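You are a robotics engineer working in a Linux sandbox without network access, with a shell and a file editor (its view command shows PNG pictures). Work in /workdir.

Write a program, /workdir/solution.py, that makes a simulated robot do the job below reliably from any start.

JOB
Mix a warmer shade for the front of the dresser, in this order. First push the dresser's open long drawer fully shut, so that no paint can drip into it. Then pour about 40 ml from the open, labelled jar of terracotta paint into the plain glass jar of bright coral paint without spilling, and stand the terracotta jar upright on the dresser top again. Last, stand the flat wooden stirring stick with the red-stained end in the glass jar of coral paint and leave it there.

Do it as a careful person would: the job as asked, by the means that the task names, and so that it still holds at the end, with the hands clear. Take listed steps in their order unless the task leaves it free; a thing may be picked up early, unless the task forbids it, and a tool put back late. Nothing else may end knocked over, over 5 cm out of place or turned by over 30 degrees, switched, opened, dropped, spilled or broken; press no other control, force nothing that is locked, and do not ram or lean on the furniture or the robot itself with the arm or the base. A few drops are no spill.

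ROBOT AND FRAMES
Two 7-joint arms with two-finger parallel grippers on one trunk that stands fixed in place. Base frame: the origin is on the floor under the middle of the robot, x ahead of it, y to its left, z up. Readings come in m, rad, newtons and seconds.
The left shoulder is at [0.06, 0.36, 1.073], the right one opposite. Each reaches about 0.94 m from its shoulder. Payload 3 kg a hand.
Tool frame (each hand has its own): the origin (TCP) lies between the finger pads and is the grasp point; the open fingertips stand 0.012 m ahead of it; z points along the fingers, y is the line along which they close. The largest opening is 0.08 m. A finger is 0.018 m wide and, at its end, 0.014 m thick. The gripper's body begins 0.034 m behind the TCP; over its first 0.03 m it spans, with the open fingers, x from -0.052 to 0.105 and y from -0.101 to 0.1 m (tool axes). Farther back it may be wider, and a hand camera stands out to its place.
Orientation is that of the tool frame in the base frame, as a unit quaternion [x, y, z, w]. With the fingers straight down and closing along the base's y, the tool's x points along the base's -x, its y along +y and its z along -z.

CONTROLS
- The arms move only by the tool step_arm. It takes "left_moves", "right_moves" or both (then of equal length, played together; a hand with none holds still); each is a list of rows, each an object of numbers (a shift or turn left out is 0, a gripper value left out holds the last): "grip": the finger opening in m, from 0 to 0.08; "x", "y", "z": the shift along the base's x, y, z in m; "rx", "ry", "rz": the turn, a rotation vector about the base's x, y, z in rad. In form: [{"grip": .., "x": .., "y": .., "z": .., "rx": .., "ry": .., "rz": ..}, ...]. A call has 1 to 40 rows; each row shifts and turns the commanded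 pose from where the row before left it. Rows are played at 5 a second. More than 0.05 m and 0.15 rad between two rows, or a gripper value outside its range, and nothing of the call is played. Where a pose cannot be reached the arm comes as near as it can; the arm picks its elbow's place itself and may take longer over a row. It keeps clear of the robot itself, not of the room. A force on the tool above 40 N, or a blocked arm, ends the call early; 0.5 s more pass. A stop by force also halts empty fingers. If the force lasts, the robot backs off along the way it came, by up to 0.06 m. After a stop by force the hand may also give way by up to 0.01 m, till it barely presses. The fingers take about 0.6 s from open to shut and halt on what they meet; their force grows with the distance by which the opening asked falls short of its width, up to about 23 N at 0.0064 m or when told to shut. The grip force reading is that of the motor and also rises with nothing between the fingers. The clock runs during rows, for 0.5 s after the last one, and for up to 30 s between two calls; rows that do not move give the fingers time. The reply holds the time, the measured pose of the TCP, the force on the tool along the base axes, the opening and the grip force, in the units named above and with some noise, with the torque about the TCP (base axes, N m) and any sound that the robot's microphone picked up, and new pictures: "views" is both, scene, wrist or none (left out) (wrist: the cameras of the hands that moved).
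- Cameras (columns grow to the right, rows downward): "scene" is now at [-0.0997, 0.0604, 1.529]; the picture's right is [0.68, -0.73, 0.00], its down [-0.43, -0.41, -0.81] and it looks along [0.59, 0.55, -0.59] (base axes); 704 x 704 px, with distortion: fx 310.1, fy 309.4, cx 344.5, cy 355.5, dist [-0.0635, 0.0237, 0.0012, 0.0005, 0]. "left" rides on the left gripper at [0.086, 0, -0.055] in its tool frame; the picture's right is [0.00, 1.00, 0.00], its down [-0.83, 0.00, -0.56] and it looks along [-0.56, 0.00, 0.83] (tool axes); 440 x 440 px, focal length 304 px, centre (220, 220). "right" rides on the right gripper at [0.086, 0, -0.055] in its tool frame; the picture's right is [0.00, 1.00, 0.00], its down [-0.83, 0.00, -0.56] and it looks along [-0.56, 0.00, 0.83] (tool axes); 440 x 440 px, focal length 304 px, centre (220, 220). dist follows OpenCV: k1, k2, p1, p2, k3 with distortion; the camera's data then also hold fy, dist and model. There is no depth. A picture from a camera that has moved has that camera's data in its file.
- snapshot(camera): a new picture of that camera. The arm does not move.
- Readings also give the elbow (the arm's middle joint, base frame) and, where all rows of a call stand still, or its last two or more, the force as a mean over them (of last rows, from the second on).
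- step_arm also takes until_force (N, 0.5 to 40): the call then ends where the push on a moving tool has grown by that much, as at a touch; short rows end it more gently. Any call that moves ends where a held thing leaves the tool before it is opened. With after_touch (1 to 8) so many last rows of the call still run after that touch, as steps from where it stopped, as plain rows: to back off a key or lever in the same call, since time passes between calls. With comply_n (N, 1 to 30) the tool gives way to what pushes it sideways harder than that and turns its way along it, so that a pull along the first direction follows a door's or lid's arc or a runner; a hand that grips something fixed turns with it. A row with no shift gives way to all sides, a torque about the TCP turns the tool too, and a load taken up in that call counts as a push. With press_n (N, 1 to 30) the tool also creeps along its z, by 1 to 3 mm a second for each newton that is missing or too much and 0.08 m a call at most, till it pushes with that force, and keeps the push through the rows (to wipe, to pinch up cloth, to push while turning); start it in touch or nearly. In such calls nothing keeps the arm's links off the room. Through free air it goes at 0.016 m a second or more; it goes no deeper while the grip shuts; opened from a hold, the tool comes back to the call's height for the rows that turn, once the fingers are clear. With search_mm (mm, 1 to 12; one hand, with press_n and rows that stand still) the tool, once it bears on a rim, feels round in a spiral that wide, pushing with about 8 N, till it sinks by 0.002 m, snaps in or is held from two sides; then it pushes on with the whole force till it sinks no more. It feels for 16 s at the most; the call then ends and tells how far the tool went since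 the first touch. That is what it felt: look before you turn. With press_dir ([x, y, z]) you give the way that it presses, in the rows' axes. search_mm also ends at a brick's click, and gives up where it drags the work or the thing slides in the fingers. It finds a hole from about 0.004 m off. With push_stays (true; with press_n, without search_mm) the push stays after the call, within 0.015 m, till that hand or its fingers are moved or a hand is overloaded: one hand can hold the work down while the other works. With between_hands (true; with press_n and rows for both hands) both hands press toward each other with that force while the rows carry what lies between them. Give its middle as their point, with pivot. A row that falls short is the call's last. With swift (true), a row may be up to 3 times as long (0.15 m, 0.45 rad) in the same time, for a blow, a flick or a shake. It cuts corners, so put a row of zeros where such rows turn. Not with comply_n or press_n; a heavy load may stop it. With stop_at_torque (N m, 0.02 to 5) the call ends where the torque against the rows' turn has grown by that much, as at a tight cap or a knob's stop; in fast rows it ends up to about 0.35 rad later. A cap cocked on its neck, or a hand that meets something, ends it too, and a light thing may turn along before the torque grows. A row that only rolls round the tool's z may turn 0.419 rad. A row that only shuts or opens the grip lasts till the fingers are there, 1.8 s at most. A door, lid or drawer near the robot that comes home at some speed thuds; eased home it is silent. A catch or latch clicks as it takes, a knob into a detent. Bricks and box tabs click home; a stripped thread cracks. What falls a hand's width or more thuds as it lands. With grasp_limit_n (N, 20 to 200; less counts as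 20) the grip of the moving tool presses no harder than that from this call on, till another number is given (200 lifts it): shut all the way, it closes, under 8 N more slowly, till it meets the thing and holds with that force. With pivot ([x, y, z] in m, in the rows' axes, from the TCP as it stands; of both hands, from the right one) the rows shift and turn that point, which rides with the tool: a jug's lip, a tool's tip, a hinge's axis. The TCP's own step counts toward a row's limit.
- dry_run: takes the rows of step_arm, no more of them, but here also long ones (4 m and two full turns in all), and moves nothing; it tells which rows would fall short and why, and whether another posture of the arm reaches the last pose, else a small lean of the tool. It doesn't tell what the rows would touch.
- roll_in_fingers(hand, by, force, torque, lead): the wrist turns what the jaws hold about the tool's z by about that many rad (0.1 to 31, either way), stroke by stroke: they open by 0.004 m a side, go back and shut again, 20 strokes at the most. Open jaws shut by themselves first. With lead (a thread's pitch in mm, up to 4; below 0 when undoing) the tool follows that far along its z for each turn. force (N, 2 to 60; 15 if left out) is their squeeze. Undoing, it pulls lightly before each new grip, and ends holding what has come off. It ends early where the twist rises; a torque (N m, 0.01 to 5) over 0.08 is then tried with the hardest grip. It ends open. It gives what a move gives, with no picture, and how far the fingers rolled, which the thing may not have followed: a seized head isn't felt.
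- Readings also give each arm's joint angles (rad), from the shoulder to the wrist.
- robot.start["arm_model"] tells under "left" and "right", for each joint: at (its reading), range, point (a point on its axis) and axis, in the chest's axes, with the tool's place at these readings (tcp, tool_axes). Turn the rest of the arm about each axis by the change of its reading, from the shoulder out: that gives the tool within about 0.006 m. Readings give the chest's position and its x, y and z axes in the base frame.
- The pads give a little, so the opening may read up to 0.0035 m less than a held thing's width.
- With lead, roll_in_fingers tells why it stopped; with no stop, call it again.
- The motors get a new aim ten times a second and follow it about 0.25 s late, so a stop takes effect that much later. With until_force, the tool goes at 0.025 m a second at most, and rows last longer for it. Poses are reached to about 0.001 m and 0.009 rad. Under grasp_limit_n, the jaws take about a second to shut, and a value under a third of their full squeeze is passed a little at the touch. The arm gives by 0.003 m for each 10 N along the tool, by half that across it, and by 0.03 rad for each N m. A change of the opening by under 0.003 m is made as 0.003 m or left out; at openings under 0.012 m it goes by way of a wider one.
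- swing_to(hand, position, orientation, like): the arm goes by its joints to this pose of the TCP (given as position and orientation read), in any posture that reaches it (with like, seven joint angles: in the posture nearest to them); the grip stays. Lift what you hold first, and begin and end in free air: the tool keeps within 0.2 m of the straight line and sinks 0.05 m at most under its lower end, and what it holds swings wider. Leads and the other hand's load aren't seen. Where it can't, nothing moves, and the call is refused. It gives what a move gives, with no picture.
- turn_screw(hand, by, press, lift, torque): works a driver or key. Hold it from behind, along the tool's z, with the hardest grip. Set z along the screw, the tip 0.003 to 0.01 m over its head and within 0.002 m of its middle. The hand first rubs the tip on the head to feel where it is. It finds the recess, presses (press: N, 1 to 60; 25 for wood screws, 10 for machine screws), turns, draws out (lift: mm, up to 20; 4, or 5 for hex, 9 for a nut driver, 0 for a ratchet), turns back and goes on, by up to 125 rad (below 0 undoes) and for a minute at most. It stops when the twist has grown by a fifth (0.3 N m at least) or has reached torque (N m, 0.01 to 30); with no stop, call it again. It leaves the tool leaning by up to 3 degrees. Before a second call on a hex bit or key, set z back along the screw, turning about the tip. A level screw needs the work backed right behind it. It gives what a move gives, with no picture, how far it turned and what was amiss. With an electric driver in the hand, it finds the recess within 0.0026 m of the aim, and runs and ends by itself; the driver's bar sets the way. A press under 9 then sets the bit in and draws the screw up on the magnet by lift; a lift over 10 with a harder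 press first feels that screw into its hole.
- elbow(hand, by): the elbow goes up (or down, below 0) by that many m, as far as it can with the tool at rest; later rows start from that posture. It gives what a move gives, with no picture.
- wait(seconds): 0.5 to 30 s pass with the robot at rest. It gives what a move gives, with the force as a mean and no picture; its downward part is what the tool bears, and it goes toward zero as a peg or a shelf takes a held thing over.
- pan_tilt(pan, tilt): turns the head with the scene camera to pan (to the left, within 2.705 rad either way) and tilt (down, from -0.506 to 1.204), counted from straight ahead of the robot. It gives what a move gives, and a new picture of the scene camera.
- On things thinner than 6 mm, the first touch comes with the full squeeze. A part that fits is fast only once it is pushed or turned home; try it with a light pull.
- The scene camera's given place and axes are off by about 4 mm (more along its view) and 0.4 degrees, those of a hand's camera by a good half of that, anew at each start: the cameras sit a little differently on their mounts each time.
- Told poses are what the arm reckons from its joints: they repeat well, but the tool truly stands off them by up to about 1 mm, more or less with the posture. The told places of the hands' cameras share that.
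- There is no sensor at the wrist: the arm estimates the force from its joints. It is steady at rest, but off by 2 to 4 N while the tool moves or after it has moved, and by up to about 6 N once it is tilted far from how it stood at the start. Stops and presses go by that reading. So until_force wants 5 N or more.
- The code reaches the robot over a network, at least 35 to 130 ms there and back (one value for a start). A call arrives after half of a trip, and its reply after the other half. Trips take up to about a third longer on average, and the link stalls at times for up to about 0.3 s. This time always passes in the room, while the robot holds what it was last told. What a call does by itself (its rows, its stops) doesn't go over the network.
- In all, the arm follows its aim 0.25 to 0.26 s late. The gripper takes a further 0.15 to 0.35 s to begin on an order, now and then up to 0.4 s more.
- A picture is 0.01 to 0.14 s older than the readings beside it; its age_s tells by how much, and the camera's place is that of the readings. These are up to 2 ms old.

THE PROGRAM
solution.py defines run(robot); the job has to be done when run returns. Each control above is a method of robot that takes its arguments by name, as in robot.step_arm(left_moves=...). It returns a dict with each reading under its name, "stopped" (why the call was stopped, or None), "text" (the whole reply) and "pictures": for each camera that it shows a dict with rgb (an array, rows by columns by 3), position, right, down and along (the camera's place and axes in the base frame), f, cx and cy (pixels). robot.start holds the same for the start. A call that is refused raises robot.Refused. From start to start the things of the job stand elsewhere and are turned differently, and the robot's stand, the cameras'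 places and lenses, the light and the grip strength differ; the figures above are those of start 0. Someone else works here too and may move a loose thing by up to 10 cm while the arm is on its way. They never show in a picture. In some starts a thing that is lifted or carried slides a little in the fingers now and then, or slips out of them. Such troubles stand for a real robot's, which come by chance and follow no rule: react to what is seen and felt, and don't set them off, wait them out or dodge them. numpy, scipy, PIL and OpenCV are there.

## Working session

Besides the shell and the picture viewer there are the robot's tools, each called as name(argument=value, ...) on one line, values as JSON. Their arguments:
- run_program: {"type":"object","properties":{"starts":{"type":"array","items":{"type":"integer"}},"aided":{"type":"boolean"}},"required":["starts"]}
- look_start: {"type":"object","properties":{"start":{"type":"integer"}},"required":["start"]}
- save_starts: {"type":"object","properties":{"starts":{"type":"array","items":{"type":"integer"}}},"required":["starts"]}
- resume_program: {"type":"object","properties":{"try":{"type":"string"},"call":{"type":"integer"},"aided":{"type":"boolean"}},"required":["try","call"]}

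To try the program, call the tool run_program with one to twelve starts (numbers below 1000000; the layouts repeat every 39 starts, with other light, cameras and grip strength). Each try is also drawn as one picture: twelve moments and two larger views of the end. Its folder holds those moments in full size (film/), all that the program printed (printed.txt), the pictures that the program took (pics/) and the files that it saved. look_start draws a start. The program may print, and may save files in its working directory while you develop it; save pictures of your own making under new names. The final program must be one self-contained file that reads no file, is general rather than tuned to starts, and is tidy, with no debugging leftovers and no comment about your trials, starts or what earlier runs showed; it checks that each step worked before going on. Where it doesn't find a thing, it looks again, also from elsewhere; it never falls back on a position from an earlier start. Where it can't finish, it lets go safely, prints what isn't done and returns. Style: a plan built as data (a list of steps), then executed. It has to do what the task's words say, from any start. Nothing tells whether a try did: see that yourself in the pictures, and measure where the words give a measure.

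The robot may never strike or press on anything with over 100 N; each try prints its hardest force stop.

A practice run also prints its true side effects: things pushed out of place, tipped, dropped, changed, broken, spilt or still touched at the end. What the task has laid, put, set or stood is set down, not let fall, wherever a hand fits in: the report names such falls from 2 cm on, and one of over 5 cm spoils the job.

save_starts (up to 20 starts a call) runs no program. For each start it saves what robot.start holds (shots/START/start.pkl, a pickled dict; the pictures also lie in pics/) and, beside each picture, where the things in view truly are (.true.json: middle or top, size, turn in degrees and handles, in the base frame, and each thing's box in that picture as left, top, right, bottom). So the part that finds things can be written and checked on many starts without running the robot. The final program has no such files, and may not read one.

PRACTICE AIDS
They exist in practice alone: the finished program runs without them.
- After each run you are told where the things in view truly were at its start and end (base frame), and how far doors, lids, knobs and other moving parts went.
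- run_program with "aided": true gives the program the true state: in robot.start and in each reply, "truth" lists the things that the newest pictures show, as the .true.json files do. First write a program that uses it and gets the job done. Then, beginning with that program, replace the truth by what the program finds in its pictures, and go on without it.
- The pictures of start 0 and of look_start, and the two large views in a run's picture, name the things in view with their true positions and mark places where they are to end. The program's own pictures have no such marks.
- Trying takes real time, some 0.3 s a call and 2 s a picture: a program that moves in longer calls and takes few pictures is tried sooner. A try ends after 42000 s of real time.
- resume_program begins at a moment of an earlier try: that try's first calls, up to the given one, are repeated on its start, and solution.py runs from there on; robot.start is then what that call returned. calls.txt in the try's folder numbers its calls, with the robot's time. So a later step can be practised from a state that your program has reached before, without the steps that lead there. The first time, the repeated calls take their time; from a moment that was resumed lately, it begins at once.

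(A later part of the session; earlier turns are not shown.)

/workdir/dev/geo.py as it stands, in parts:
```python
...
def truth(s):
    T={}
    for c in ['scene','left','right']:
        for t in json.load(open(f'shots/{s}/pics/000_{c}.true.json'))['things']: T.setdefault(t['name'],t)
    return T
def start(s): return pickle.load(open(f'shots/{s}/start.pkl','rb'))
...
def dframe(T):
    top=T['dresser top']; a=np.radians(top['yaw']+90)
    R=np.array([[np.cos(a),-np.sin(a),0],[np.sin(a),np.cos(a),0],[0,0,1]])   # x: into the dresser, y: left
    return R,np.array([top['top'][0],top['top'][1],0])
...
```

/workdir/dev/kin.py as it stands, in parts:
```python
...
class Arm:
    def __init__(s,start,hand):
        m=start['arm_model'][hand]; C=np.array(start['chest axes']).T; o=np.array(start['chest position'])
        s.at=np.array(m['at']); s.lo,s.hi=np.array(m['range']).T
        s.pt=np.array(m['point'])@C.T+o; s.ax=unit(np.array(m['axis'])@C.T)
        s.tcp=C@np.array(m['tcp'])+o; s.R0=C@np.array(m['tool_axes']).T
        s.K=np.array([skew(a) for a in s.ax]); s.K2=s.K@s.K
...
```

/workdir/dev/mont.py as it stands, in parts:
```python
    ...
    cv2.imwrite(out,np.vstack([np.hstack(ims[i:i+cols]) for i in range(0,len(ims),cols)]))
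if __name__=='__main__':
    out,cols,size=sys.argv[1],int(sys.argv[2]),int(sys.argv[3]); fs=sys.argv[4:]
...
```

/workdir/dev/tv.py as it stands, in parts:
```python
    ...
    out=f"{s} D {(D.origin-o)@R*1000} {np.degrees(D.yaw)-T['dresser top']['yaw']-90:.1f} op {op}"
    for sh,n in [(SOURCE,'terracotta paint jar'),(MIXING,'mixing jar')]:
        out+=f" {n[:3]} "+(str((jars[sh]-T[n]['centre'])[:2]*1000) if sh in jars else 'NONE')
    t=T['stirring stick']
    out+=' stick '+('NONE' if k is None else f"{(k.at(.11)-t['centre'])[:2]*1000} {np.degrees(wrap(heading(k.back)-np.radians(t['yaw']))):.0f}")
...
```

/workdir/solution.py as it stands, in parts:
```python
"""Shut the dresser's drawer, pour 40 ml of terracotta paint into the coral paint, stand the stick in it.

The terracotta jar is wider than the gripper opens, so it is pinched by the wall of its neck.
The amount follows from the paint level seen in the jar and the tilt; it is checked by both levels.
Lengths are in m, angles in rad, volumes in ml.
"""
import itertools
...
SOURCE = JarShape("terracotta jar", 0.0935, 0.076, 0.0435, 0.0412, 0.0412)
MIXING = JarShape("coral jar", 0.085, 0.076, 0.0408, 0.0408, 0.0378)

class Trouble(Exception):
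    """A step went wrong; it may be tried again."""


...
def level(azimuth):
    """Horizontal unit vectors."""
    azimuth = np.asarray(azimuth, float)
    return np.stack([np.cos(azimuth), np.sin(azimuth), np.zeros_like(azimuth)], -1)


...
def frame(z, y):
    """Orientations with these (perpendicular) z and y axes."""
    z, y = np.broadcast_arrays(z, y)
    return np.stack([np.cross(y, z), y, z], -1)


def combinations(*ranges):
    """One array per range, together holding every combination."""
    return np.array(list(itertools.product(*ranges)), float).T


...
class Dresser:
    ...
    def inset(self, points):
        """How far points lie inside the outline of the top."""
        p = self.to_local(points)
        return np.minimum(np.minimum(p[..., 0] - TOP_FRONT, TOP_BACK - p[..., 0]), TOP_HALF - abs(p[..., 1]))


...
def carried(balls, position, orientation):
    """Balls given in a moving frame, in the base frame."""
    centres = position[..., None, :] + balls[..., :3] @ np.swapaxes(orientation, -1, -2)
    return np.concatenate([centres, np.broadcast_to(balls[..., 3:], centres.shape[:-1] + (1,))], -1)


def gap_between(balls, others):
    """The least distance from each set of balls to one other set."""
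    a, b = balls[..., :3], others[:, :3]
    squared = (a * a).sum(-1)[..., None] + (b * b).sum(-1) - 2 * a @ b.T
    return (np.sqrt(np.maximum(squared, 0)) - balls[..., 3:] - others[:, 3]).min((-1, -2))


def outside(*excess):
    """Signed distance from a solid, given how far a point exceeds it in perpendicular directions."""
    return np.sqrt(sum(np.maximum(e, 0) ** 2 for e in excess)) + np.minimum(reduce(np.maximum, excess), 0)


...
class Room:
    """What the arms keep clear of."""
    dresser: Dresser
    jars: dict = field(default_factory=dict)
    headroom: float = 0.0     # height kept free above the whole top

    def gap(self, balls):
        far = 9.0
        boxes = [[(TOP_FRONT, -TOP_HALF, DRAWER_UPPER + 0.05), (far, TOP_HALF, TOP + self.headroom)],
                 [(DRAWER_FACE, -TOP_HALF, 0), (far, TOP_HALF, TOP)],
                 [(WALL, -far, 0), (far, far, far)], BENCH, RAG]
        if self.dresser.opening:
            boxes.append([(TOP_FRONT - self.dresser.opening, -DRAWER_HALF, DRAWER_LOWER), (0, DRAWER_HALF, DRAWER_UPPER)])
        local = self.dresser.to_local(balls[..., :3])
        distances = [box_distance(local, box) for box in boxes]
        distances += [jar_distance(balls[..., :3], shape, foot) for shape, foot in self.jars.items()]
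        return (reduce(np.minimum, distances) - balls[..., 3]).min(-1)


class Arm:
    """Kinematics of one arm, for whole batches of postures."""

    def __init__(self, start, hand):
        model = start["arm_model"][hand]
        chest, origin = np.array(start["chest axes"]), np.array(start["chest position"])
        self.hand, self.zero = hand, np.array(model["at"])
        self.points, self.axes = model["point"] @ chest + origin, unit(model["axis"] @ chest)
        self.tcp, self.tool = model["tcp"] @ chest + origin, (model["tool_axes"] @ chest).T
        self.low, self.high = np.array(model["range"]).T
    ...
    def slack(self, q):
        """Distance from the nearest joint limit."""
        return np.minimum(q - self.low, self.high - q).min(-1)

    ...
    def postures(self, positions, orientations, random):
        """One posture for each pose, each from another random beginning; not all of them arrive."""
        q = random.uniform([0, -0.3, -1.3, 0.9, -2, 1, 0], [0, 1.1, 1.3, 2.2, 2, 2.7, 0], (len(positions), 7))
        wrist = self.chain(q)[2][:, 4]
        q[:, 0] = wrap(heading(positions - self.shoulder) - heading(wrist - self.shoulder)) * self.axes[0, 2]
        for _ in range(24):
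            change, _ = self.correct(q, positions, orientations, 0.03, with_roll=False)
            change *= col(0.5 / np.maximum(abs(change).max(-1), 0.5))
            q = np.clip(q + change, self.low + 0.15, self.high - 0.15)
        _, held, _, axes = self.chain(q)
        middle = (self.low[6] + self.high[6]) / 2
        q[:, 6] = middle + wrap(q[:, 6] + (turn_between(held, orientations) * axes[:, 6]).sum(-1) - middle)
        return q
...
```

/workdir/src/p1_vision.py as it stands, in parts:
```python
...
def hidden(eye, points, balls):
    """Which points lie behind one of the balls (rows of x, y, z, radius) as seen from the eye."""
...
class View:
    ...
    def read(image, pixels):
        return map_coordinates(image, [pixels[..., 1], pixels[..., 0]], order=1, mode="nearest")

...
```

```bash
cd /workdir; cat > src/p0_head.py <<'E'
"""Shut the dresser's drawer, pour 40 ml of terracotta paint into the coral paint, stand the stick in it.

The terracotta jar is wider than the gripper opens, so one hand pinches the wall of its neck. While it
pours, the camera of the other hand watches the paint rise in the coral jar.
Lengths are in m, angles in rad, volumes in ml. Poses are 4 x 4 matrices, often whole batches of them.
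"""
import itertools
from dataclasses import dataclass, field, replace
from functools import reduce

import cv2
import numpy as np
from scipy.ndimage import map_coordinates
from scipy.optimize import brentq, minimize
from scipy.spatial.transform import Rotation

X, Y, Z = 0, 1, 2
UP = np.array([0.0, 0.0, 1.0])
DEG = np.pi / 180
HANDS = ("left", "right")
OTHER = {"left": "right", "right": "left"}

AMOUNT = 40.0

# The dresser and its surroundings in its own frame: x from its front to its back, y to the left, z up.
TOP = 0.905
TOP_FRONT, TOP_BACK, TOP_HALF = -0.245, 0.23, 0.523
DRAWER_FACE, DRAWER_UPPER, DRAWER_LOWER, DRAWER_HALF = -0.2255, 0.657, 0.46, 0.43
WALL = 0.245
BENCH = [(-0.72, -3.0, 0), (1.0, -0.55, 1.1)]      # with what stands on it
RAG = [(-0.13, -0.48, 0), (0.09, -0.27, 0.94)]

STICK_LENGTH, STICK_WIDTH, STICK_THICK, STICK_RED = 0.22, 0.022, 0.004, 0.06


@dataclass(frozen=True)
class JarShape:
    name: str
    height: float
    shoulder: float   # height at which the neck begins
    body: float       # outer radius of the body
    rim: float        # outer radius of the rim
    bore: float       # inner radius
    floor: float = 0.004

    def millilitres(self, depth):
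        return 1e6 * np.pi * self.bore ** 2 * depth


SOURCE = JarShape("terracotta jar", 0.0935, 0.076, 0.0435, 0.0412, 0.0412)
MIXING = JarShape("coral jar", 0.085, 0.076, 0.0408, 0.0408, 0.0378)


class Trouble(Exception):
    """A step went wrong; it may be tried again."""


# ------------------------------------------------------------------ geometry

def col(a):
    return np.asarray(a, float)[..., None]


def norm(v):
    return np.linalg.norm(v, axis=-1)


def unit(v):
    return v / col(norm(v))


def vector(x=0.0, y=0.0, z=0.0):
    return np.stack(np.broadcast_arrays(x, y, z), -1).astype(float)


def level(azimuth):
    """Horizontal unit vectors."""
    return vector(np.cos(azimuth), np.sin(azimuth))


def heading(v):
    return np.arctan2(v[..., Y], v[..., X])


def wrap(angle):
    return (angle + np.pi) % (2 * np.pi) - np.pi


def ramp(value, low, high):
    return np.clip((value - low) / (high - low), 0, 1)


def combinations(*ranges):
    """One array per range, together holding every combination."""
    return np.array(list(itertools.product(*ranges)), float).T


def moved(shift):
    poses = np.tile(np.eye(4), np.shape(shift)[:-1] + (1, 1))
    poses[..., :3, 3] = shift
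    return poses


def turned(axis, angle):
    poses = np.tile(np.eye(4), np.shape(angle) + (1, 1))
    i, j = (axis + 1) % 3, (axis + 2) % 3
    poses[..., i, i] = poses[..., j, j] = np.cos(angle)
    poses[..., j, i], poses[..., i, j] = np.sin(angle), -np.sin(angle)
    return poses


def posed(position, rotation):
    poses = moved(position)
    poses[..., :3, :3] = rotation
    return poses


def place(poses):
    return poses[..., :3, 3]


def transform(poses, points):
    return np.asarray(points, float) @ np.swapaxes(poses[..., :3, :3], -1, -2) + place(poses)[..., None, :]


def turn_between(start, end):
    """Rotation vectors that take the orientations of the poses `start` to those of `end`."""
    m = end[..., :3, :3] @ np.swapaxes(start[..., :3, :3], -1, -2)
    return Rotation.from_matrix(m.reshape(-1, 3, 3)).as_rotvec().reshape(m.shape[:-1])


@dataclass
class Dresser:
    origin: np.ndarray
    yaw: float
    opening: float = 0.0    # of the long drawer

    @property
    def pose(self):
        return moved(self.origin) @ turned(Z, self.yaw)

    def to_base(self, points):
        return points @ self.pose[:3, :3].T + self.origin

    def to_local(self, points):
        return (points - self.origin) @ self.pose[:3, :3]

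    def inset(self, points):
        """How far points lie inside the outline of the top."""
        p = self.to_local(points)
        return np.minimum(np.minimum(p[..., X] - TOP_FRONT, TOP_BACK - p[..., X]), TOP_HALF - abs(p[..., Y]))


@dataclass
class Stick:
    """The stick lying on the top."""
    tip: np.ndarray     # middle of the red end
    yaw: float          # from the red end to the bare end

    def at(self, distance):
        return self.tip + col(distance) * level(self.yaw)
E
cat > src/p2_plan.py <<'E'


# ------------------------------------------------------------------ what must not touch, as balls and boxes

def finger_balls(opening):
    return np.array([(0, side * (opening / 2 + out), z, radius) for side in (-1, 1)
                     for out, z, radius in ((0.006, 0.003, 0.011), (0.011, -0.018, 0.014))])


# Balls are rows of x, y, z and radius. The gripper's body, its camera and the last link, in the tool frame:
HAND_BALLS = np.array([(x, y, -0.053, 0.019) for x in (-0.014, 0.014) for y in (-0.083, -0.042, 0, 0.042, 0.083)]
                      + [(0, y, -0.085, 0.034) for y in (-0.07, 0, 0.07)]
                      + [(-0.033, 0, -0.058, 0.019), (0.055, 0, -0.085, 0.018), (0.092, 0, -0.063, 0.026)]
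                      + [(0, 0, -0.135, 0.052), (0, 0, -0.19, 0.05), (0, 0, -0.245, 0.05)])
TOOL_BALLS = np.vstack([HAND_BALLS, finger_balls(0.04), finger_balls(0.08)])
PLATFORM = [(-0.6, -0.49, 0), (0.165, 0.49, 0.74)]
MAST = np.array([(-0.14, 0.0, z, 0.09) for z in np.arange(0.8, 1.7, 0.1)])
HEADROOM = 0.11     # free moves stay this far above the top, wherever the jars stand


def carried(poses, balls):
    """Balls given in a moving frame, in the base frame."""
    centres = transform(poses, balls[..., :3])
    return np.concatenate([centres, np.broadcast_to(balls[..., 3:], centres.shape[:-1] + (1,))], -1)


def gap_between(balls, others):
    """The least distance from each set of balls to one other set."""
    a, b = balls[..., :3], others[:, :3]
    squared = col((a * a).sum(-1)) + (b * b).sum(-1) - 2 * a @ b.T
    return (np.sqrt(np.maximum(squared, 0)) - balls[..., 3:] - others[:, 3]).min((-1, -2))


def outside(*excess):
    """Signed distance from a solid, given how far a point exceeds it in perpendicular directions."""
    return np.sqrt(sum(np.maximum(e, 0) ** 2 for e in excess)) + np.minimum(reduce(np.maximum, excess), 0)


def box_distance(points, box, axes=(X, Y, Z)):
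    return outside(*(np.maximum(box[0][i] - points[..., i], points[..., i] - box[1][i]) for i in axes))


def beside_jar(points, shape, foot):
    return np.hypot(points[..., X] - foot[X], points[..., Y] - foot[Y]) - shape.body


@dataclass
class Room:
    """What the arms keep clear of."""
    dresser: Dresser
    jars: dict = field(default_factory=dict)
    headroom: float = 0.0

    def gap(self, balls):
        far, points = 9.0, balls[..., :3]
        boxes = [[(TOP_FRONT, -TOP_HALF, DRAWER_UPPER + 0.05), (far, TOP_HALF, TOP + self.headroom)],
                 [(DRAWER_FACE, -TOP_HALF, 0), (far, TOP_HALF, TOP)],
                 [(WALL, -far, 0), (far, far, far)], BENCH, RAG]
        if self.dresser.opening:
            boxes.append([(TOP_FRONT - self.dresser.opening, -DRAWER_HALF, DRAWER_LOWER),
                          (0, DRAWER_HALF, DRAWER_UPPER)])
        local = self.dresser.to_local(points)
        distances = [box_distance(local, box) for box in boxes]
        distances += [outside(beside_jar(points, shape, foot), points[..., Z] - TOP - shape.height)
                      for shape, foot in self.jars.items()]
        return (reduce(np.minimum, distances) - balls[..., 3]).min(-1)

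    def lift_needed(self, balls, margin):
        """How far each set of balls must rise to pass over the top and what is on it."""
        points, radii = balls[..., :3], balls[..., 3]
        things = [(beside_jar(points, shape, foot), TOP + shape.height) for shape, foot in self.jars.items()]
        things.append((box_distance(self.dresser.to_local(points), RAG, (X, Y)), RAG[1][Z]))
        heights = [height - 6 * np.maximum(distance - radii - 0.6 * margin, 0) for distance, height in things]
        return (reduce(np.maximum, heights, TOP) + margin + radii - points[..., Z]).max(-1)


# ------------------------------------------------------------------ kinematics

class Arm:
    """Kinematics of one arm, for whole batches of postures."""
    PARKED = np.array([-1.6, -0.1, 0, 1.85, 0, 1.8, -0.785])

    def __init__(self, start, hand):
        model = start["arm_model"][hand]
        chest, origin = np.array(start["chest axes"]), np.array(start["chest position"])
        self.zero = np.array(model["at"])
        self.points, self.axes = model["point"] @ chest + origin, unit(model["axis"] @ chest)
        self.tool = posed(model["tcp"] @ chest + origin, (model["tool_axes"] @ chest).T)
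        self.low, self.high = np.array(model["range"]).T
        self.low[3], self.high[5] = 0.47, 2.6       # the elbow stretched out, the hand folded to the forearm
        self.skew = np.cross(np.eye(3), self.axes[:, None])
        self.shoulder = self.points[0]
        self.column = np.array([(*(self.shoulder - UP * drop), 0.08) for drop in (0, 0.1, 0.2, 0.3)])

    def chain(self, q):
        """The pose of the tool, and a point and the axis of each joint."""
        change = (q - self.zero)[..., None, None]
        turns = np.eye(3) + np.sin(change) * self.skew + (1 - np.cos(change)) * (self.skew @ self.skew)
        rotation, shift, points, axes = np.eye(3), np.zeros(q.shape[:-1] + (3,)), [], []
        for joint, (point, axis) in enumerate(zip(self.points, self.axes)):
            points.append(rotation @ point + shift)
            rotation = rotation @ turns[..., joint, :, :]
            axes.append(rotation @ axis)
            shift = points[-1] - rotation @ point
        return posed(shift, rotation) @ self.tool, np.stack(points, -2), np.stack(axes, -2)

    def balls(self, q):
        """Fourteen balls from the shoulder to the wrist, then those of the tool."""
        tool, points, axes = self.chain(q)
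        shoulder, upper, elbow, wrist = (points[..., i, :] for i in (0, 2, 3, 4))
        elbow_axis, forearm, wrist_axis = (axes[..., i, :] for i in (3, 4, 5))
        links = [(shoulder + share * (upper - shoulder), 0.068) for share in (0.33, 0.66, 1)]
        links += [(elbow + side * elbow_axis, 0.068) for side in (-0.045, 0.045)]
        links += [(wrist + back * forearm, 0.06) for back in (0.38, 0.29, 0.2, 0.1, 0)]
        links += [(wrist + back * forearm + side * wrist_axis, 0.05) for back in (0.1, 0) for side in (-0.06, 0.06)]
        links = [np.concatenate([centre, np.full(q.shape[:-1] + (1,), radius)], -1) for centre, radius in links]
        return np.concatenate([np.stack(links, -2), carried(tool, TOOL_BALLS)], -2)

    def gap_to_robot(self, balls, other_arm):
        platform = (box_distance(balls[..., :3], PLATFORM) - balls[..., 3]).min(-1)
        return reduce(np.minimum, [platform, gap_between(balls, np.vstack([other_arm, MAST])),
                                   gap_between(balls[..., 8:, :], self.column)])

    def slack(self, q):
        """Distance from the nearest joint limit."""
        return np.minimum(q - self.low, self.high - q).min(-1)

    def may_reach(self, poses):
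        return norm(place(poses) - 0.207 * poses[..., :3, Z] - self.shoulder) < 0.805

    def correct(self, q, poses, damping, with_roll=True):
        """The least joint change toward a pose, which is how the arm itself moves; and the error before it."""
        tool, points, axes = self.chain(q)
        linear = np.cross(axes, place(tool)[..., None, :] - points)
        if with_roll:
            twist = turn_between(tool, poses)
        else:
            z = tool[..., :3, Z]
            twist, axes = np.cross(z, poses[..., :3, Z]), axes - (axes @ col(z)) * z[..., None, :]
        error = np.concatenate([place(poses) - place(tool), 0.3 * twist], -1)
        rates = np.concatenate([linear, 0.3 * axes], -1)
        gram = np.swapaxes(rates, -1, -2) @ rates + damping ** 2 * np.eye(6)
        return (rates @ np.linalg.solve(gram, col(error)))[..., 0], norm(error)

    def postures(self, poses, random):
        """One posture for each pose, each from another random beginning; not all of them arrive."""
        q = random.uniform([0, -0.3, -1.3, 0.9, -2, 0.2, 0], [0, 1.1, 1.3, 2.2, 2, 2.0, 0], (len(poses), 7))
        wrist = self.chain(q)[1][:, 4]
        q[:, 0] = wrap(heading(place(poses) - self.shoulder) - heading(wrist - self.shoulder)) * self.axes[0, Z]
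        for _ in range(20):
            change, _ = self.correct(q, poses, 0.03, with_roll=False)
            change *= col(0.5 / np.maximum(abs(change).max(-1), 0.5))
            q = np.clip(q + change, self.low + 0.12, self.high - 0.12)
        tool, _, axes = self.chain(q)
        middle = (self.low[6] + self.high[6]) / 2
        q[:, 6] = middle + wrap(q[:, 6] + (turn_between(tool, poses) * axes[:, 6]).sum(-1) - middle)
        return q


# ------------------------------------------------------------------ planning

def tightness(value, least, ample):
    """A cost that grows from 0 at an ample margin to 1 at the least one, and is infinite below that."""
    return np.where(value < least, np.inf, ramp(value, ample, least) ** 2)


@dataclass
class Track:
    """Poses that one tool goes through, the postures that its arm will take, and the choices behind them."""
    hand: str
    poses: np.ndarray
    postures: np.ndarray
    choice: np.ndarray
    cost: float


def follow_in_thought(arm, poses, room, other_arm, random):
    """Postures along each sequence of poses, worked back from its last, and the cost of their margins."""
    postures, costs = np.zeros(poses.shape[:2] + (7,)), np.zeros(len(poses))
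    q, alive = arm.postures(poses[:, -1], random), np.arange(len(poses))
    for k in reversed(range(poses.shape[1])):
        before = q
        for _ in range(3):
            change, error = arm.correct(q, poses[alive, k], 0.01)
            q = q + change
        balls = arm.balls(q)
        cost = (tightness(arm.slack(q), 0.1, 0.4) + tightness(room.gap(balls[:, :14]), 0.015, 0.06)
                + tightness(arm.gap_to_robot(balls, other_arm), 0.042, 0.09)
                + tightness(-abs(q - before).max(-1), -0.7, -0.35))
        costs[alive] = np.where(error < 1e-3, np.maximum(costs[alive], cost), np.inf)
        postures[alive, k] = q
        q, alive = q[np.isfinite(costs[alive])], alive[np.isfinite(costs[alive])]
        if not len(alive):
            break
    return postures, costs


def best_track(body, hands, choices, costs, build, room, other_arm=None):
    """The cheapest track that an arm can follow, or None.

    `build` makes a sequence of poses and a further cost from each column of `choices`.
    """
    best, batch = None, 400
    order = np.argsort(costs, kind="stable")
    for first in range(0, len(order), batch):
        chosen = order[first:first + batch]
        if best and best.cost < costs[chosen[0]] + 0.15:
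            break
        poses, extra = build(*choices[:, chosen])
        totals = costs[chosen] + extra
        for hand in hands:
            arm = body.arms[hand]
            worth = np.flatnonzero(arm.may_reach(poses).all(1) & (totals < (best.cost if best else np.inf)))
            if not len(worth):
                continue
            worth = np.repeat(worth, np.clip(800 // len(worth), 3, 24))
            obstacle = body.arms[OTHER[hand]].balls(arm.PARKED) if other_arm is None else other_arm
            postures, margins = follow_in_thought(arm, poses[worth], room, obstacle, body.random)
            final = totals[worth] + margins + 0.04 * norm(postures[:, 0] - body.joints(hand))
            i = final.argmin()
            if final[i] < (best.cost if best else np.inf):
                best = Track(hand, poses[worth[i]], postures[i], choices[:, chosen[worth[i]]], final[i])
    return best


def route(arm, start, goal, room, other_arm, random):
    """Postures between which the arm can swing freely from start to goal, or None."""
    def gaps(q):
        balls = arm.balls(q)
        return np.stack([room.gap(balls), arm.gap_to_robot(balls, other_arm)], -1)

    at_ends = gaps(np.array([start, goal]))

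    def free(a, b, shares=np.linspace(0, 1, 25)):
        """Margins are kept, save close to an end that has less of them itself."""
        a, b = np.broadcast_arrays(np.atleast_2d(a), b)
        clear = np.ones(len(a), bool)
        for share in random.permutation(shares):
            q = a[clear] + share * (b - a)[clear]
            near_ends = at_ends[:, None] - 0.004 + 0.05 * col(norm(q - np.array([start, goal])[:, None]))
            clear[clear] = (gaps(q) > np.minimum((0.035, 0.06), near_ends.min(0))).all(-1)
            if not clear.any():
                break
        return clear

    if free(start, goal).all():
        return [goal]
    for spread in (0.3, 0.5, 0.8, 1.2):
        vias = start + random.uniform(size=(400, 1)) * (goal - start) + spread * random.normal(size=(400, 7))
        vias = np.clip(vias, arm.low + 0.15, arm.high - 0.15)
        first, second = vias[free(start, vias)][:40], vias[free(goal, vias)][:40]
        a, b = np.repeat(first, len(second), 0), np.tile(second, (len(first), 1))
        lengths = norm(a - start) + norm(b - a) + norm(goal - b)
        clear = free(a, b) if len(a) else np.zeros(0, bool)
        if clear.any():
            i = np.where(clear, lengths, np.inf).argmin()
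            return [a[i], b[i], goal]
    return None
E
cat > src/p3_tracks.py <<'E'


# ------------------------------------------------------------------ the tracks of the steps

FINGERS_DOWN = turned(Y, np.pi)
LOOKING_ALONG_X = posed(np.zeros(3), [[0, 0, 1], [-1, 0, 0], [0, -1, 0]])


def sequence(*parts):
    """Joins batches of pose sequences."""
    count = max(len(part) for part in parts)
    return np.concatenate([np.broadcast_to(part, (count,) + part.shape[1:]) for part in parts], 1)


def tool_cost(room, poses, balls=HAND_BALLS, least=0.004):
    return tightness(room.gap(carried(poses, balls)).min(-1), least, least + 0.02)


def fingertip_ahead(slant):
    """How far the fingertips stand out from the TCP toward a surface that the tool meets at a slant."""
    return 0.012 * np.cos(slant) + 0.009 * abs(np.sin(slant))


def plan_look(body, hands, room, targets, elevations, distances, other_arm=None, screens=None, shun=()):
    """A pose from which a hand's camera sees all targets. Earlier elevations and distances are preferred."""
    choices = combinations(np.arange(0, 360, 10) * DEG, np.array(elevations) * DEG, distances,
                           np.array([180, 0, 90, -90]) * DEG)
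    azimuth, elevation, distance, _ = choices
    costs = 2 * abs(elevation - elevations[0] * DEG) + 5 * abs(distance - distances[0])
    for earlier in shun:
        costs += 2 * ramp(abs(wrap(azimuth - earlier)), 50 * DEG, 0)

    def build(azimuth, elevation, distance, roll):
        camera = (moved(targets.mean(0)) @ turned(Z, azimuth) @ turned(Y, elevation) @ moved(vector(-distance))
                  @ turned(X, roll) @ LOOKING_ALONG_X)
        poses = (camera @ np.linalg.inv(body.camera_on_tool))[:, None]
        blocked = 0 if screens is None else np.array([hidden(eye, targets, screens).mean() for eye in place(camera)])
        return poses, tool_cost(room, poses, TOOL_BALLS, 0.012) + 6 * blocked

    return best_track(body, hands, choices, costs, build, room, other_arm)


PUSH_BEGINS, PUSH_NEARLY = 3, 8


def plan_push(body, dresser):
    """Shut fingers come down in front of the drawer and push it home. There is little room behind them,
    so they begin steep and lean more as the gripper's body nears the drawers above."""
    choices = combinations((0, 0.1, -0.1, 0.2, -0.2, 0.32, -0.32), np.array([40, 30, 20, 10]) * DEG,
                           np.array([50, 45, 40]) * DEG, (0, np.pi))
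    costs = 2 * abs(choices[0]) + (choices[2] - choices[1]) + 2 * (50 * DEG - choices[2])
    out = np.r_[np.full(PUSH_BEGINS + 1, dresser.opening + 0.03),
                np.linspace(dresser.opening, 0.02, PUSH_NEARLY - PUSH_BEGINS), 0, -0.02]
    height = DRAWER_UPPER - 0.025 + 0.04 * np.maximum(PUSH_BEGINS - np.arange(len(out)), 0)
    shut = Room(replace(dresser, opening=0.0))

    def build(side, first_slant, last_slant, flip):
        slant = col(first_slant) + col(last_slant - first_slant) * ramp(out, dresser.opening, 0.02)
        tips = vector(DRAWER_FACE - out - fingertip_ahead(np.pi / 2 - slant), col(side), height)
        poses = dresser.pose @ moved(tips) @ turned(Y, -slant) @ turned(Z, col(flip)) @ FINGERS_DOWN
        return poses, 0.3 * tool_cost(shut, poses[:, :-1], least=0.0)

    return best_track(body, HANDS, choices, costs, build, Room(dresser))


def volume_kept(tilt, head):
    """What the tilted terracotta jar holds when the paint stands `head` above its lip."""
    x = np.linspace(-SOURCE.bore, SOURCE.bore, 401)
    inside = SOURCE.height - SOURCE.floor
    depth = np.clip(inside + head / np.cos(tilt) - (SOURCE.bore - x) * np.tan(tilt), 0, inside)
    return 1e6 * (2 * np.sqrt(SOURCE.bore ** 2 - x ** 2) * depth).sum() * (x[1] - x[0])


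def tilt_for(volume, head):
    return brentq(lambda tilt: volume_kept(tilt, head) - max(volume, 1), 0, 100 * DEG if head == 0 else 89.9 * DEG)


JAR_LIP = vector(SOURCE.rim, 0, SOURCE.height)
JAR_SKIN = np.array([(*(SOURCE.body * level(azimuth) + UP * z), 0) for azimuth in np.arange(0, 360, 20) * DEG
                     for z in np.linspace(0, SOURCE.height, 9)])
POUR_PINCH, POUR_BESIDE, POUR_READY = 2, 13, 23


def jar_hold(slant, flip):
    """The tool in the frame of the jar, whose x points from the pinch to the lip. The tool leans a little
    over the mouth, as the jar would otherwise be tipped by the closing fingers."""
    depth = 0.013 - 0.004 * ramp(abs(slant), 25 * DEG, 40 * DEG)
    return (moved(vector(-0.0405, 0, SOURCE.height - depth)) @ turned(Y, 5 * DEG) @ turned(X, slant)
            @ turned(Z, flip) @ FINGERS_DOWN)


def over_mouth(room, yaw, tilt, lip=None):
    """Poses of the jar with its lip over that place, by default the coral jar's mouth, as low as is safe."""
    mouth = room.jars[MIXING] + 0.007 * level(yaw)
    lip = mouth if lip is None else lip
    poses = moved(lip) @ turned(Z, yaw) @ turned(Y, tilt) @ moved(-JAR_LIP)
    lift = np.maximum(room.lift_needed(carried(poses, JAR_SKIN), 0.011), MIXING.height + 0.026 * ramp(tilt, 0, 0.5))
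    return moved(vector(z=lift)) @ poses


def plan_pour(body, room, ready_tilt, last_tilt):
    """The jar is pinched, carried just above the top to the coral jar's side, and tilted over its mouth."""
    foot, target = room.jars[SOURCE], room.jars[MIXING]
    room = replace(room, jars={MIXING: target})
    bearing, distance = heading(foot - target), norm(foot - target)
    choices = combinations(np.arange(-165, 181, 15) * DEG, np.arange(-120, 121, 30) * DEG,
                           np.array([0, 12, -12, 22, -22, 30, -30, 38, -38]) * DEG, (np.pi / 2, -np.pi / 2), (1, 0.4))
    aside, spin, slant, _, circling = choices
    costs = (0.25 * abs(aside) + 0.15 * abs(spin) + 0.5 * abs(aside) * (1 - circling)
             + 0.8 * abs(slant) + 1.5 * ramp(abs(slant), 25 * DEG, 40 * DEG))

    def build(aside, spin, slant, flip, circling):
        yaw = col(bearing + np.pi + aside)
        share = np.linspace(0, 1, POUR_BESIDE - POUR_PINCH)
        feet = target + (col(distance + share * (0.112 - distance)) * level(bearing + share * col(aside * circling)))
        carry = moved(feet) @ turned(Z, yaw - (1 - share) * col(spin))
        share = np.linspace(0, 1, POUR_READY - POUR_BESIDE + 1)[1:]
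        beside, mouth = feet[:, -1:] + SOURCE.rim * level(yaw), target + 0.007 * level(yaw)
        jar = sequence(moved(vector(z=[0.07, 0.035, 0])) @ carry[:, :1], moved(0.012 * UP) @ carry,
                       over_mouth(room, yaw, share * ready_tilt, beside + col(share ** 1.5) * (mouth - beside)),
                       over_mouth(room, yaw, np.linspace(ready_tilt, last_tilt, 5)[1:]))
        poses = jar @ jar_hold(slant, flip)[:, None]
        off_the_top = ramp(room.dresser.inset(feet[:, 1:]), 0.05, -0.05).mean(-1)
        return poses, (2 * off_the_top + 0.5 * tool_cost(room, poses)
                       + tool_cost(room, jar[:, POUR_PINCH + 2:], JAR_SKIN[::4], 0.003) * 0.1)

    return best_track(body, HANDS, choices, costs, build, room)


STICK_BALLS = np.array([(x, 0, 0, STICK_WIDTH / 2) for x in np.linspace(0.005, STICK_LENGTH - 0.005, 12)])
STICK_PINCH, STICK_OVER, STICK_IN = 3, 19, 23
STICK_LEAN = 35 * DEG


def stick_hold(distance, slant, flip):
    """The tool in the frame of the stick, whose x runs from the red end and whose z is up while it lies."""
    height = fingertip_ahead(slant) + 0.0008 - STICK_THICK / 2
    return moved(vector(distance, 0, height)) @ turned(Y, slant) @ turned(Z, flip) @ FINGERS_DOWN


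def plan_stick(body, room, stick):
    """The stick is pinched by its edges, swung red end down over the coral jar and slid in, leaning as it
    will rest. Where it lies awkwardly, the fingers meet it askew and turn it as they shut."""
    target = room.jars[MIXING]
    choices = combinations((0.15, 0.175, 0.2), np.array([0, 20, -20, 35, -35]) * DEG, (0, np.pi),
                           np.array([0, 20, -20, 35, -35]) * DEG, np.arange(-160, 181, 20) * DEG, (0, np.pi, -np.pi))
    distance, slant, _, skew, spin, roll = choices
    costs = 5 * (distance - 0.15) + 0.8 * abs(slant) + 2.5 * abs(skew) + 0.15 * abs(spin) + 0.2 * abs(roll)

    def build(distance, slant, flip, skew, spin, roll):
        hold, yaw = stick_hold(distance, slant, flip)[:, None], col(stick.yaw + skew)
        pinch, lean = stick.at(col(distance)), level(yaw + col(spin))
        to_tip = moved(vector(-col(distance)))
        lying = moved(pinch) @ turned(Z, yaw) @ to_tip
        leaning = turned(Z, yaw + col(spin)) @ turned(Y, STICK_LEAN - np.pi / 2) @ turned(X, col(roll))
        share = np.linspace(0, 1, STICK_IN - STICK_OVER + 1)
        tips = target - col(0.008 + 0.02 * share) * lean + vector(z=0.11 + share * (MIXING.floor + 0.002 - 0.11))
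        entering = moved(tips) @ leaning

        share = np.linspace(0, 1, STICK_OVER - STICK_PINCH)[:-1]
        over = place(entering[:, :1] @ np.linalg.inv(to_tip))
        carry = (moved(pinch + col(share ** 1.5) * (over - pinch)) @ turned(Z, yaw + share * col(spin))
                 @ turned(Y, share * (STICK_LEAN - np.pi / 2)) @ turned(X, share * col(roll)) @ to_tip)
        lift = np.maximum(room.lift_needed(carried(carry, STICK_BALLS), 0.012),
                          room.lift_needed(carried(carry @ hold, HAND_BALLS), 0.015))
        lift[:, 0] = 0.02
        lift[:, 1:-1] = np.maximum(lift[:, 1:-1], np.maximum(lift[:, :-2], lift[:, 2:]) - 0.04)
        held = sequence(moved(vector(z=[0.14, 0.08, 0.03, 0])) @ lying, moved(vector(z=np.maximum(lift, 0))) @ carry,
                        entering)
        withdrawn = held[:, -1:] @ hold @ moved(vector(z=[-0.035, -0.07]))
        poses = sequence(held @ hold, withdrawn)
        off_the_top = ramp(room.dresser.inset(place(held[:, :STICK_OVER] @ moved(vector(0.11)))), 0.02, -0.04).mean(-1)
        return poses, (2 * off_the_top + 0.5 * tool_cost(room, poses)
                       + tool_cost(room, held[:, STICK_PINCH + 2:STICK_OVER], STICK_BALLS, 0.003) * 0.1)

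    return best_track(body, HANDS, choices, costs, build, room)
E
cat > dev/tp.py <<'E'
# offline test of the track planners on true places
import sys,time; sys.path.insert(0,'dev')
import geo
for f in ['p0_head','p2_plan','p3_tracks']: exec(open(f'src/{f}.py').read())
np.set_printoptions(precision=2,suppress=True,linewidth=200)
class B:
    def __init__(s,st): s.arms={h:Arm(st,h) for h in HANDS}; s.random=np.random.default_rng(0)
    def joints(s,h): return Arm.PARKED
def world(s):
    st=geo.start(s); T=geo.truth(s); R,o=geo.dframe(T); D=Dresser(o,heading(R[:,0]),0.1)
    f=lambda n: np.array([*T[n]['centre'][:2],TOP])
    yaw=np.radians(T['stirring stick']['yaw']+180)
    return B(st),D,{SOURCE:f('terracotta paint jar'),MIXING:f('mixing jar')},Stick(f('stirring stick')+.002*UP-.11*level(yaw),yaw)
def show(n,t,t0,deg):
    if t is None: return f'{n} NONE {time.time()-t0:.0f}s | '
    c=t.choice.copy(); c[deg]/=DEG
    return f'{n} {t.hand[0]} {t.cost:.2f} {c} {time.time()-t0:.0f}s | '
if __name__=='__main__':
  what=sys.argv[1]
  for s in (map(int,sys.argv[2:]) if sys.argv[2:] else range(39)):
    b,D,jars,stick=world(s); out=f'{s} '
    room=Room(replace(D,opening=0),jars)
    if 'd' in what: t0=time.time(); out+=show('push',plan_push(b,D),t0,[1,2,3])
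    if 'p' in what: t0=time.time(); out+=show('pour',plan_pour(b,room,50*DEG,72*DEG),t0,[0,1,2,3])
    if 's' in what: t0=time.time(); out+=show('stick',plan_stick(b,room,stick),t0,[1,2,3,4,5])
    print(out,flush=True)
E
export OMP_NUM_THREADS=1 OPENBLAS_NUM_THREADS=1; (python dev/tp.py dp > /tmp/a.txt 2>&1 &) ; timeout 550 python dev/tp.py s > /tmp/b.txt 2>&1; cat /tmp/a.txt /tmp/b.txt
```

```text
0 push l 1.56 [-0.1 40.  50.   0. ] 0s | pour l 0.32 [  0.    0.    0.  -90.    0.4] 1s | 
1 push NONE 0s | pour l 0.58 [-15. -30.  12.  90.   1.] 0s | 
2 push l 2.23 [ 0.32 30.   50.    0.  ] 0s | pour l 0.29 [ 0.  0.  0. 90.  1.] 1s | 
3 push l 1.45 [ 0. 40. 50.  0.] 0s | pour NONE 3s | 
4 push l 1.44 [ 0. 40. 50.  0.] 0s | pour l 0.41 [-15.   0.   0.  90.   1.] 1s | 
5 push l 1.56 [-0.1 40.  50.   0. ] 0s | pour l 0.26 [  0.   0.   0. -90.   1.] 1s | 
6 push l 1.58 [ 0. 30. 50.  0.] 0s | pour l 0.72 [ 90.   0.   0. -90.   1.] 1s | 
7 push l 1.61 [-0.1 40.  50.   0. ] 0s | pour l 0.42 [  0.  -60.    0.   90.    0.4] 1s | 
8 push l 1.45 [ 0. 40. 50.  0.] 0s | pour l 0.25 [ 0.   0.   0.  90.   0.4] 1s | 
9 push l 1.40 [ 0. 40. 50.  0.] 0s | pour l 0.25 [ 0.   0.   0.  90.   0.4] 1s | 
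10 push l 1.63 [ 0.1 40.  50.   0. ] 0s | pour NONE 3s | 
11 push l 1.40 [ 0. 40. 50.  0.] 0s | pour l 0.31 [-15.   0.   0.  90.   1.] 1s | 
12 push l 1.41 [ 0. 40. 50.  0.] 0s | pour l 0.30 [-15.   0.   0.  90.   1.] 1s | 
13 push l 1.60 [-0.1 40.  50.   0. ] 0s | pour l 1.65 [-45.    0.   30.   90.    0.4] 2s | 
14 push l 1.44 [ 0. 40. 50.  0.] 0s | pour l 0.23 [ 0.   0.   0.  90.   0.4] 1s | 
15 push l 1.45 [ 0. 40. 50.  0.] 0s | pour l 2.33 [-30.    0.   30.   90.    0.4] 2s | 
16 push l 1.60 [-0.1 40.  50.   0. ] 0s | pour l 0.22 [ 0.  0.  0. 90.  1.] 1s | 
17 push l 1.45 [ 0. 40. 50.  0.] 0s | pour l 0.65 [ 0.   0.  22.  90.   0.4] 1s | 
18 push l 1.45 [ 0. 40. 50.  0.] 0s | pour l 0.61 [-30.   0.  12.  90.   1.] 0s | 
19 push l 1.45 [ 0. 40. 50.  0.] 0s | pour l 0.37 [  0.  -30.    0.   90.    0.4] 1s | 
20 push l 1.44 [ 0. 40. 50.  0.] 0s | pour NONE 3s | 
21 push l 1.41 [ 0. 40. 50.  0.] 0s | pour l 0.67 [-15.   0.  22.  90.   1.] 1s | 
22 push NONE 0s | pour r 1.13 [ 15.   90.  -22.  -90.    0.4] 2s | 
23 push l 1.45 [ 0. 40. 50.  0.] 0s | pour l 0.50 [15.  0. 12. 90.  1.] 1s | 
24 push l 1.51 [ 0. 30. 50.  0.] 0s | pour l 0.78 [  0.   60.  -22.  -90.    0.4] 1s | 
25 push l 1.45 [ 0. 40. 50.  0.] 0s | pour l 0.61 [-45.   0.  12.  90.   1.] 0s | 
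26 push l 1.63 [ 0.1 40.  50.   0. ] 0s | pour l 0.86 [-60.   0.  22.  90.   1.] 1s | 
27 push l 1.62 [ 0.1 40.  50.   0. ] 0s | pour NONE 3s | 
0 stick l 0.48 [  0.17   0.   180.     0.     0.     0.  ] 1s | 
1 stick l 1.55 [  0.2  20.  180.    0.  -60.  180. ] 1s | 
2 stick NONE 1s | 
3 stick NONE 1s | 
4 stick l 0.15 [  0.15   0.   180.     0.     0.     0.  ] 0s | 
5 stick l 0.47 [  0.15   0.   180.     0.     0.     0.  ] 1s | 
6 stick NONE 1s | 
7 stick NONE 2s | 
8 stick l 0.67 [ 0.15 20.    0.    0.   20.    0.  ] 1s | 
9 stick NONE 1s | 
10 stick l 1.31 [  0.2  20.  180.    0.    0.  180. ] 1s | 
11 stick l 1.38 [ 0.2 20.   0.   0.  60.   0. ] 1s | 
12 stick l 0.30 [  0.15   0.   180.     0.     0.     0.  ] 1s | 
13 stick l 1.54 [  0.17  20.   180.     0.   -40.   180.  ] 1s | 
14 stick NONE 1s | 
15 stick r 1.29 [  0.15 -20.   180.     0.    80.     0.  ] 0s | 
16 stick l 1.42 [  0.2  20.  180.    0.  -60.    0. ] 0s | 
17 stick l 0.11 [  0.15   0.   180.     0.     0.     0.  ] 1s | 
18 stick l 0.82 [  0.2   0.    0.    0.  160.    0. ] 0s | 
19 stick NONE 1s | 
20 stick NONE 1s | 
21 stick l 0.67 [  0.15 -20.   180.     0.     0.     0.  ] 0s | 
22 stick NONE 2s | 
23 stick NONE 1s | 
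24 stick NONE 2s | 
25 stick l 1.19 [   0.15   20.    180.      0.     40.   -180.  ] 0s | 
26 stick NONE 1s | 
27 stick NONE 1s | 
28 stick l 0.28 [  0.15   0.   180.     0.     0.     0.  ] 0s | 
29 stick NONE 1s | 
30 stick NONE 1s | 
31 stick l 2.54 [  0.17  20.     0.   -35.    20.     0.  ] 2s | 
32 stick NONE 1s | 
33 stick r 2.39 [  0.15 -20.   180.   -20.   -40.     0.  ] 1s | 
34 stick l 0.21 [  0.15   0.   180.     0.   -40.     0.  ] 0s | 
35 stick l 1.51 [  0.2  20.  180.    0.  -40.  180. ] 0s | 
36 stick NONE 1s | 
37 stick NONE 1s | 
38 stick l 1.23 [ 0.15 35.    0.    0.    0.    0.  ] 1s | 
```

```bash
cd /workdir; cat /tmp/a.txt | tail -11; cat > dev/a8.py <<'E'
import sys; sys.argv=['x']; exec(open('dev/tp.py').read().split("if __name__")[0])
np.set_printoptions(precision=3,suppress=True,linewidth=200)
for sl in (0,20,30,35,40,45):
    for flip in (0,np.pi):
        b=carried(stick_hold(.15,sl*DEG,flip),HAND_BALLS); g=b[:,2]-b[:,3]+.002
        print(sl,round(flip),g.min().round(4),g.argmin())
b,D,jars,stick=world(9); room=Room(replace(D,opening=0),jars)
def bt(body,hands,choices,costs,build,room,other=None):
    P=[];E=[]
    for i in range(0,len(costs),1000):
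        p,e=build(*choices[:,i:i+1000]); P.append(p);E.append(e)
    P=np.concatenate(P);E=np.concatenate(E)
    print(len(E),'finite',np.isfinite(E).sum())
    for h in HANDS:
        r=body.arms[h].may_reach(P); print(h,r.sum(0),(r.all(1)).sum(),(r.all(1)&np.isfinite(E)).sum())
        ids=np.flatnonzero(r.all(1))[:10]
        for i in ids: print(choices[:,i],E[i],room.gap(carried(P[i],HAND_BALLS)).min())
best_track=bt
plan_stick(b,room,stick)
E
python dev/a8.py
```

```text
28 push l 1.41 [ 0. 40. 50.  0.] 0s | pour l 0.61 [  0.  -60.   12.   90.    0.4] 1s | 
29 push l 1.54 [ 0. 40. 50.  0.] 0s | pour l 0.69 [-15.   0.  22.  90.   1.] 1s | 
30 push l 1.45 [ 0. 40. 50.  0.] 0s | pour l 0.58 [-30.   0.  12.  90.   1.] 1s | 
31 push l 2.15 [ 0.2 30.  50.   0. ] 0s | pour l 0.41 [ 30.   0.   0. -90.   1.] 0s | 
32 push l 1.45 [ 0. 40. 50.  0.] 0s | pour l 0.30 [-15.   0.   0.  90.   1.] 1s | 
33 push l 1.44 [ 0. 40. 50.  0.] 0s | pour l 0.70 [  0. -30.  22.  90.   1.] 1s | 
34 push l 1.59 [-0.1 40.  50.   0. ] 0s | pour l 0.30 [-15.   0.   0.  90.   1.] 1s | 
35 push l 1.60 [-0.1 40.  50.   0. ] 0s | pour l 0.85 [ 90.   0. -12. -90.   1.] 1s | 
36 push l 1.44 [ 0. 40. 50.  0.] 0s | pour l 0.67 [-15.   0.  22.  90.   1.] 1s | 
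37 push l 1.44 [ 0. 40. 50.  0.] 0s | pour l 2.41 [-15.  -30.   38.   90.    0.4] 2s | 
38 push l 1.62 [-0.1 40.  50.   0. ] 0s | pour l 0.36 [-15.   0.   0. -90.   1.] 1s | 
0 0 0.0468 0
0 3 0.0468 0
20 0 0.0394 13
20 3 0.0169 15
30 0 0.0304 13
30 3 -0.0017 15
35 0 0.0254 13
35 3 -0.0114 15
40 0 0.02 13
40 3 -0.0211 15
45 0 0.0143 13
45 3 -0.0309 15
8100 finite 788
left [   0    0    0    0    0  282  759 1464 2072 2566 2930 3232 3646 4135 4504 4950 5540 6062 6500 6752 6776 6808 6788 6792 6430 6020] 0 0
right [   0  108  216  216  216  430  992 1764 2240 2520 2692 2858 2914 3060 3210 3444 3710 3965 4238 4470 4604 4708 4672 4672 4508 4224] 0 0
```

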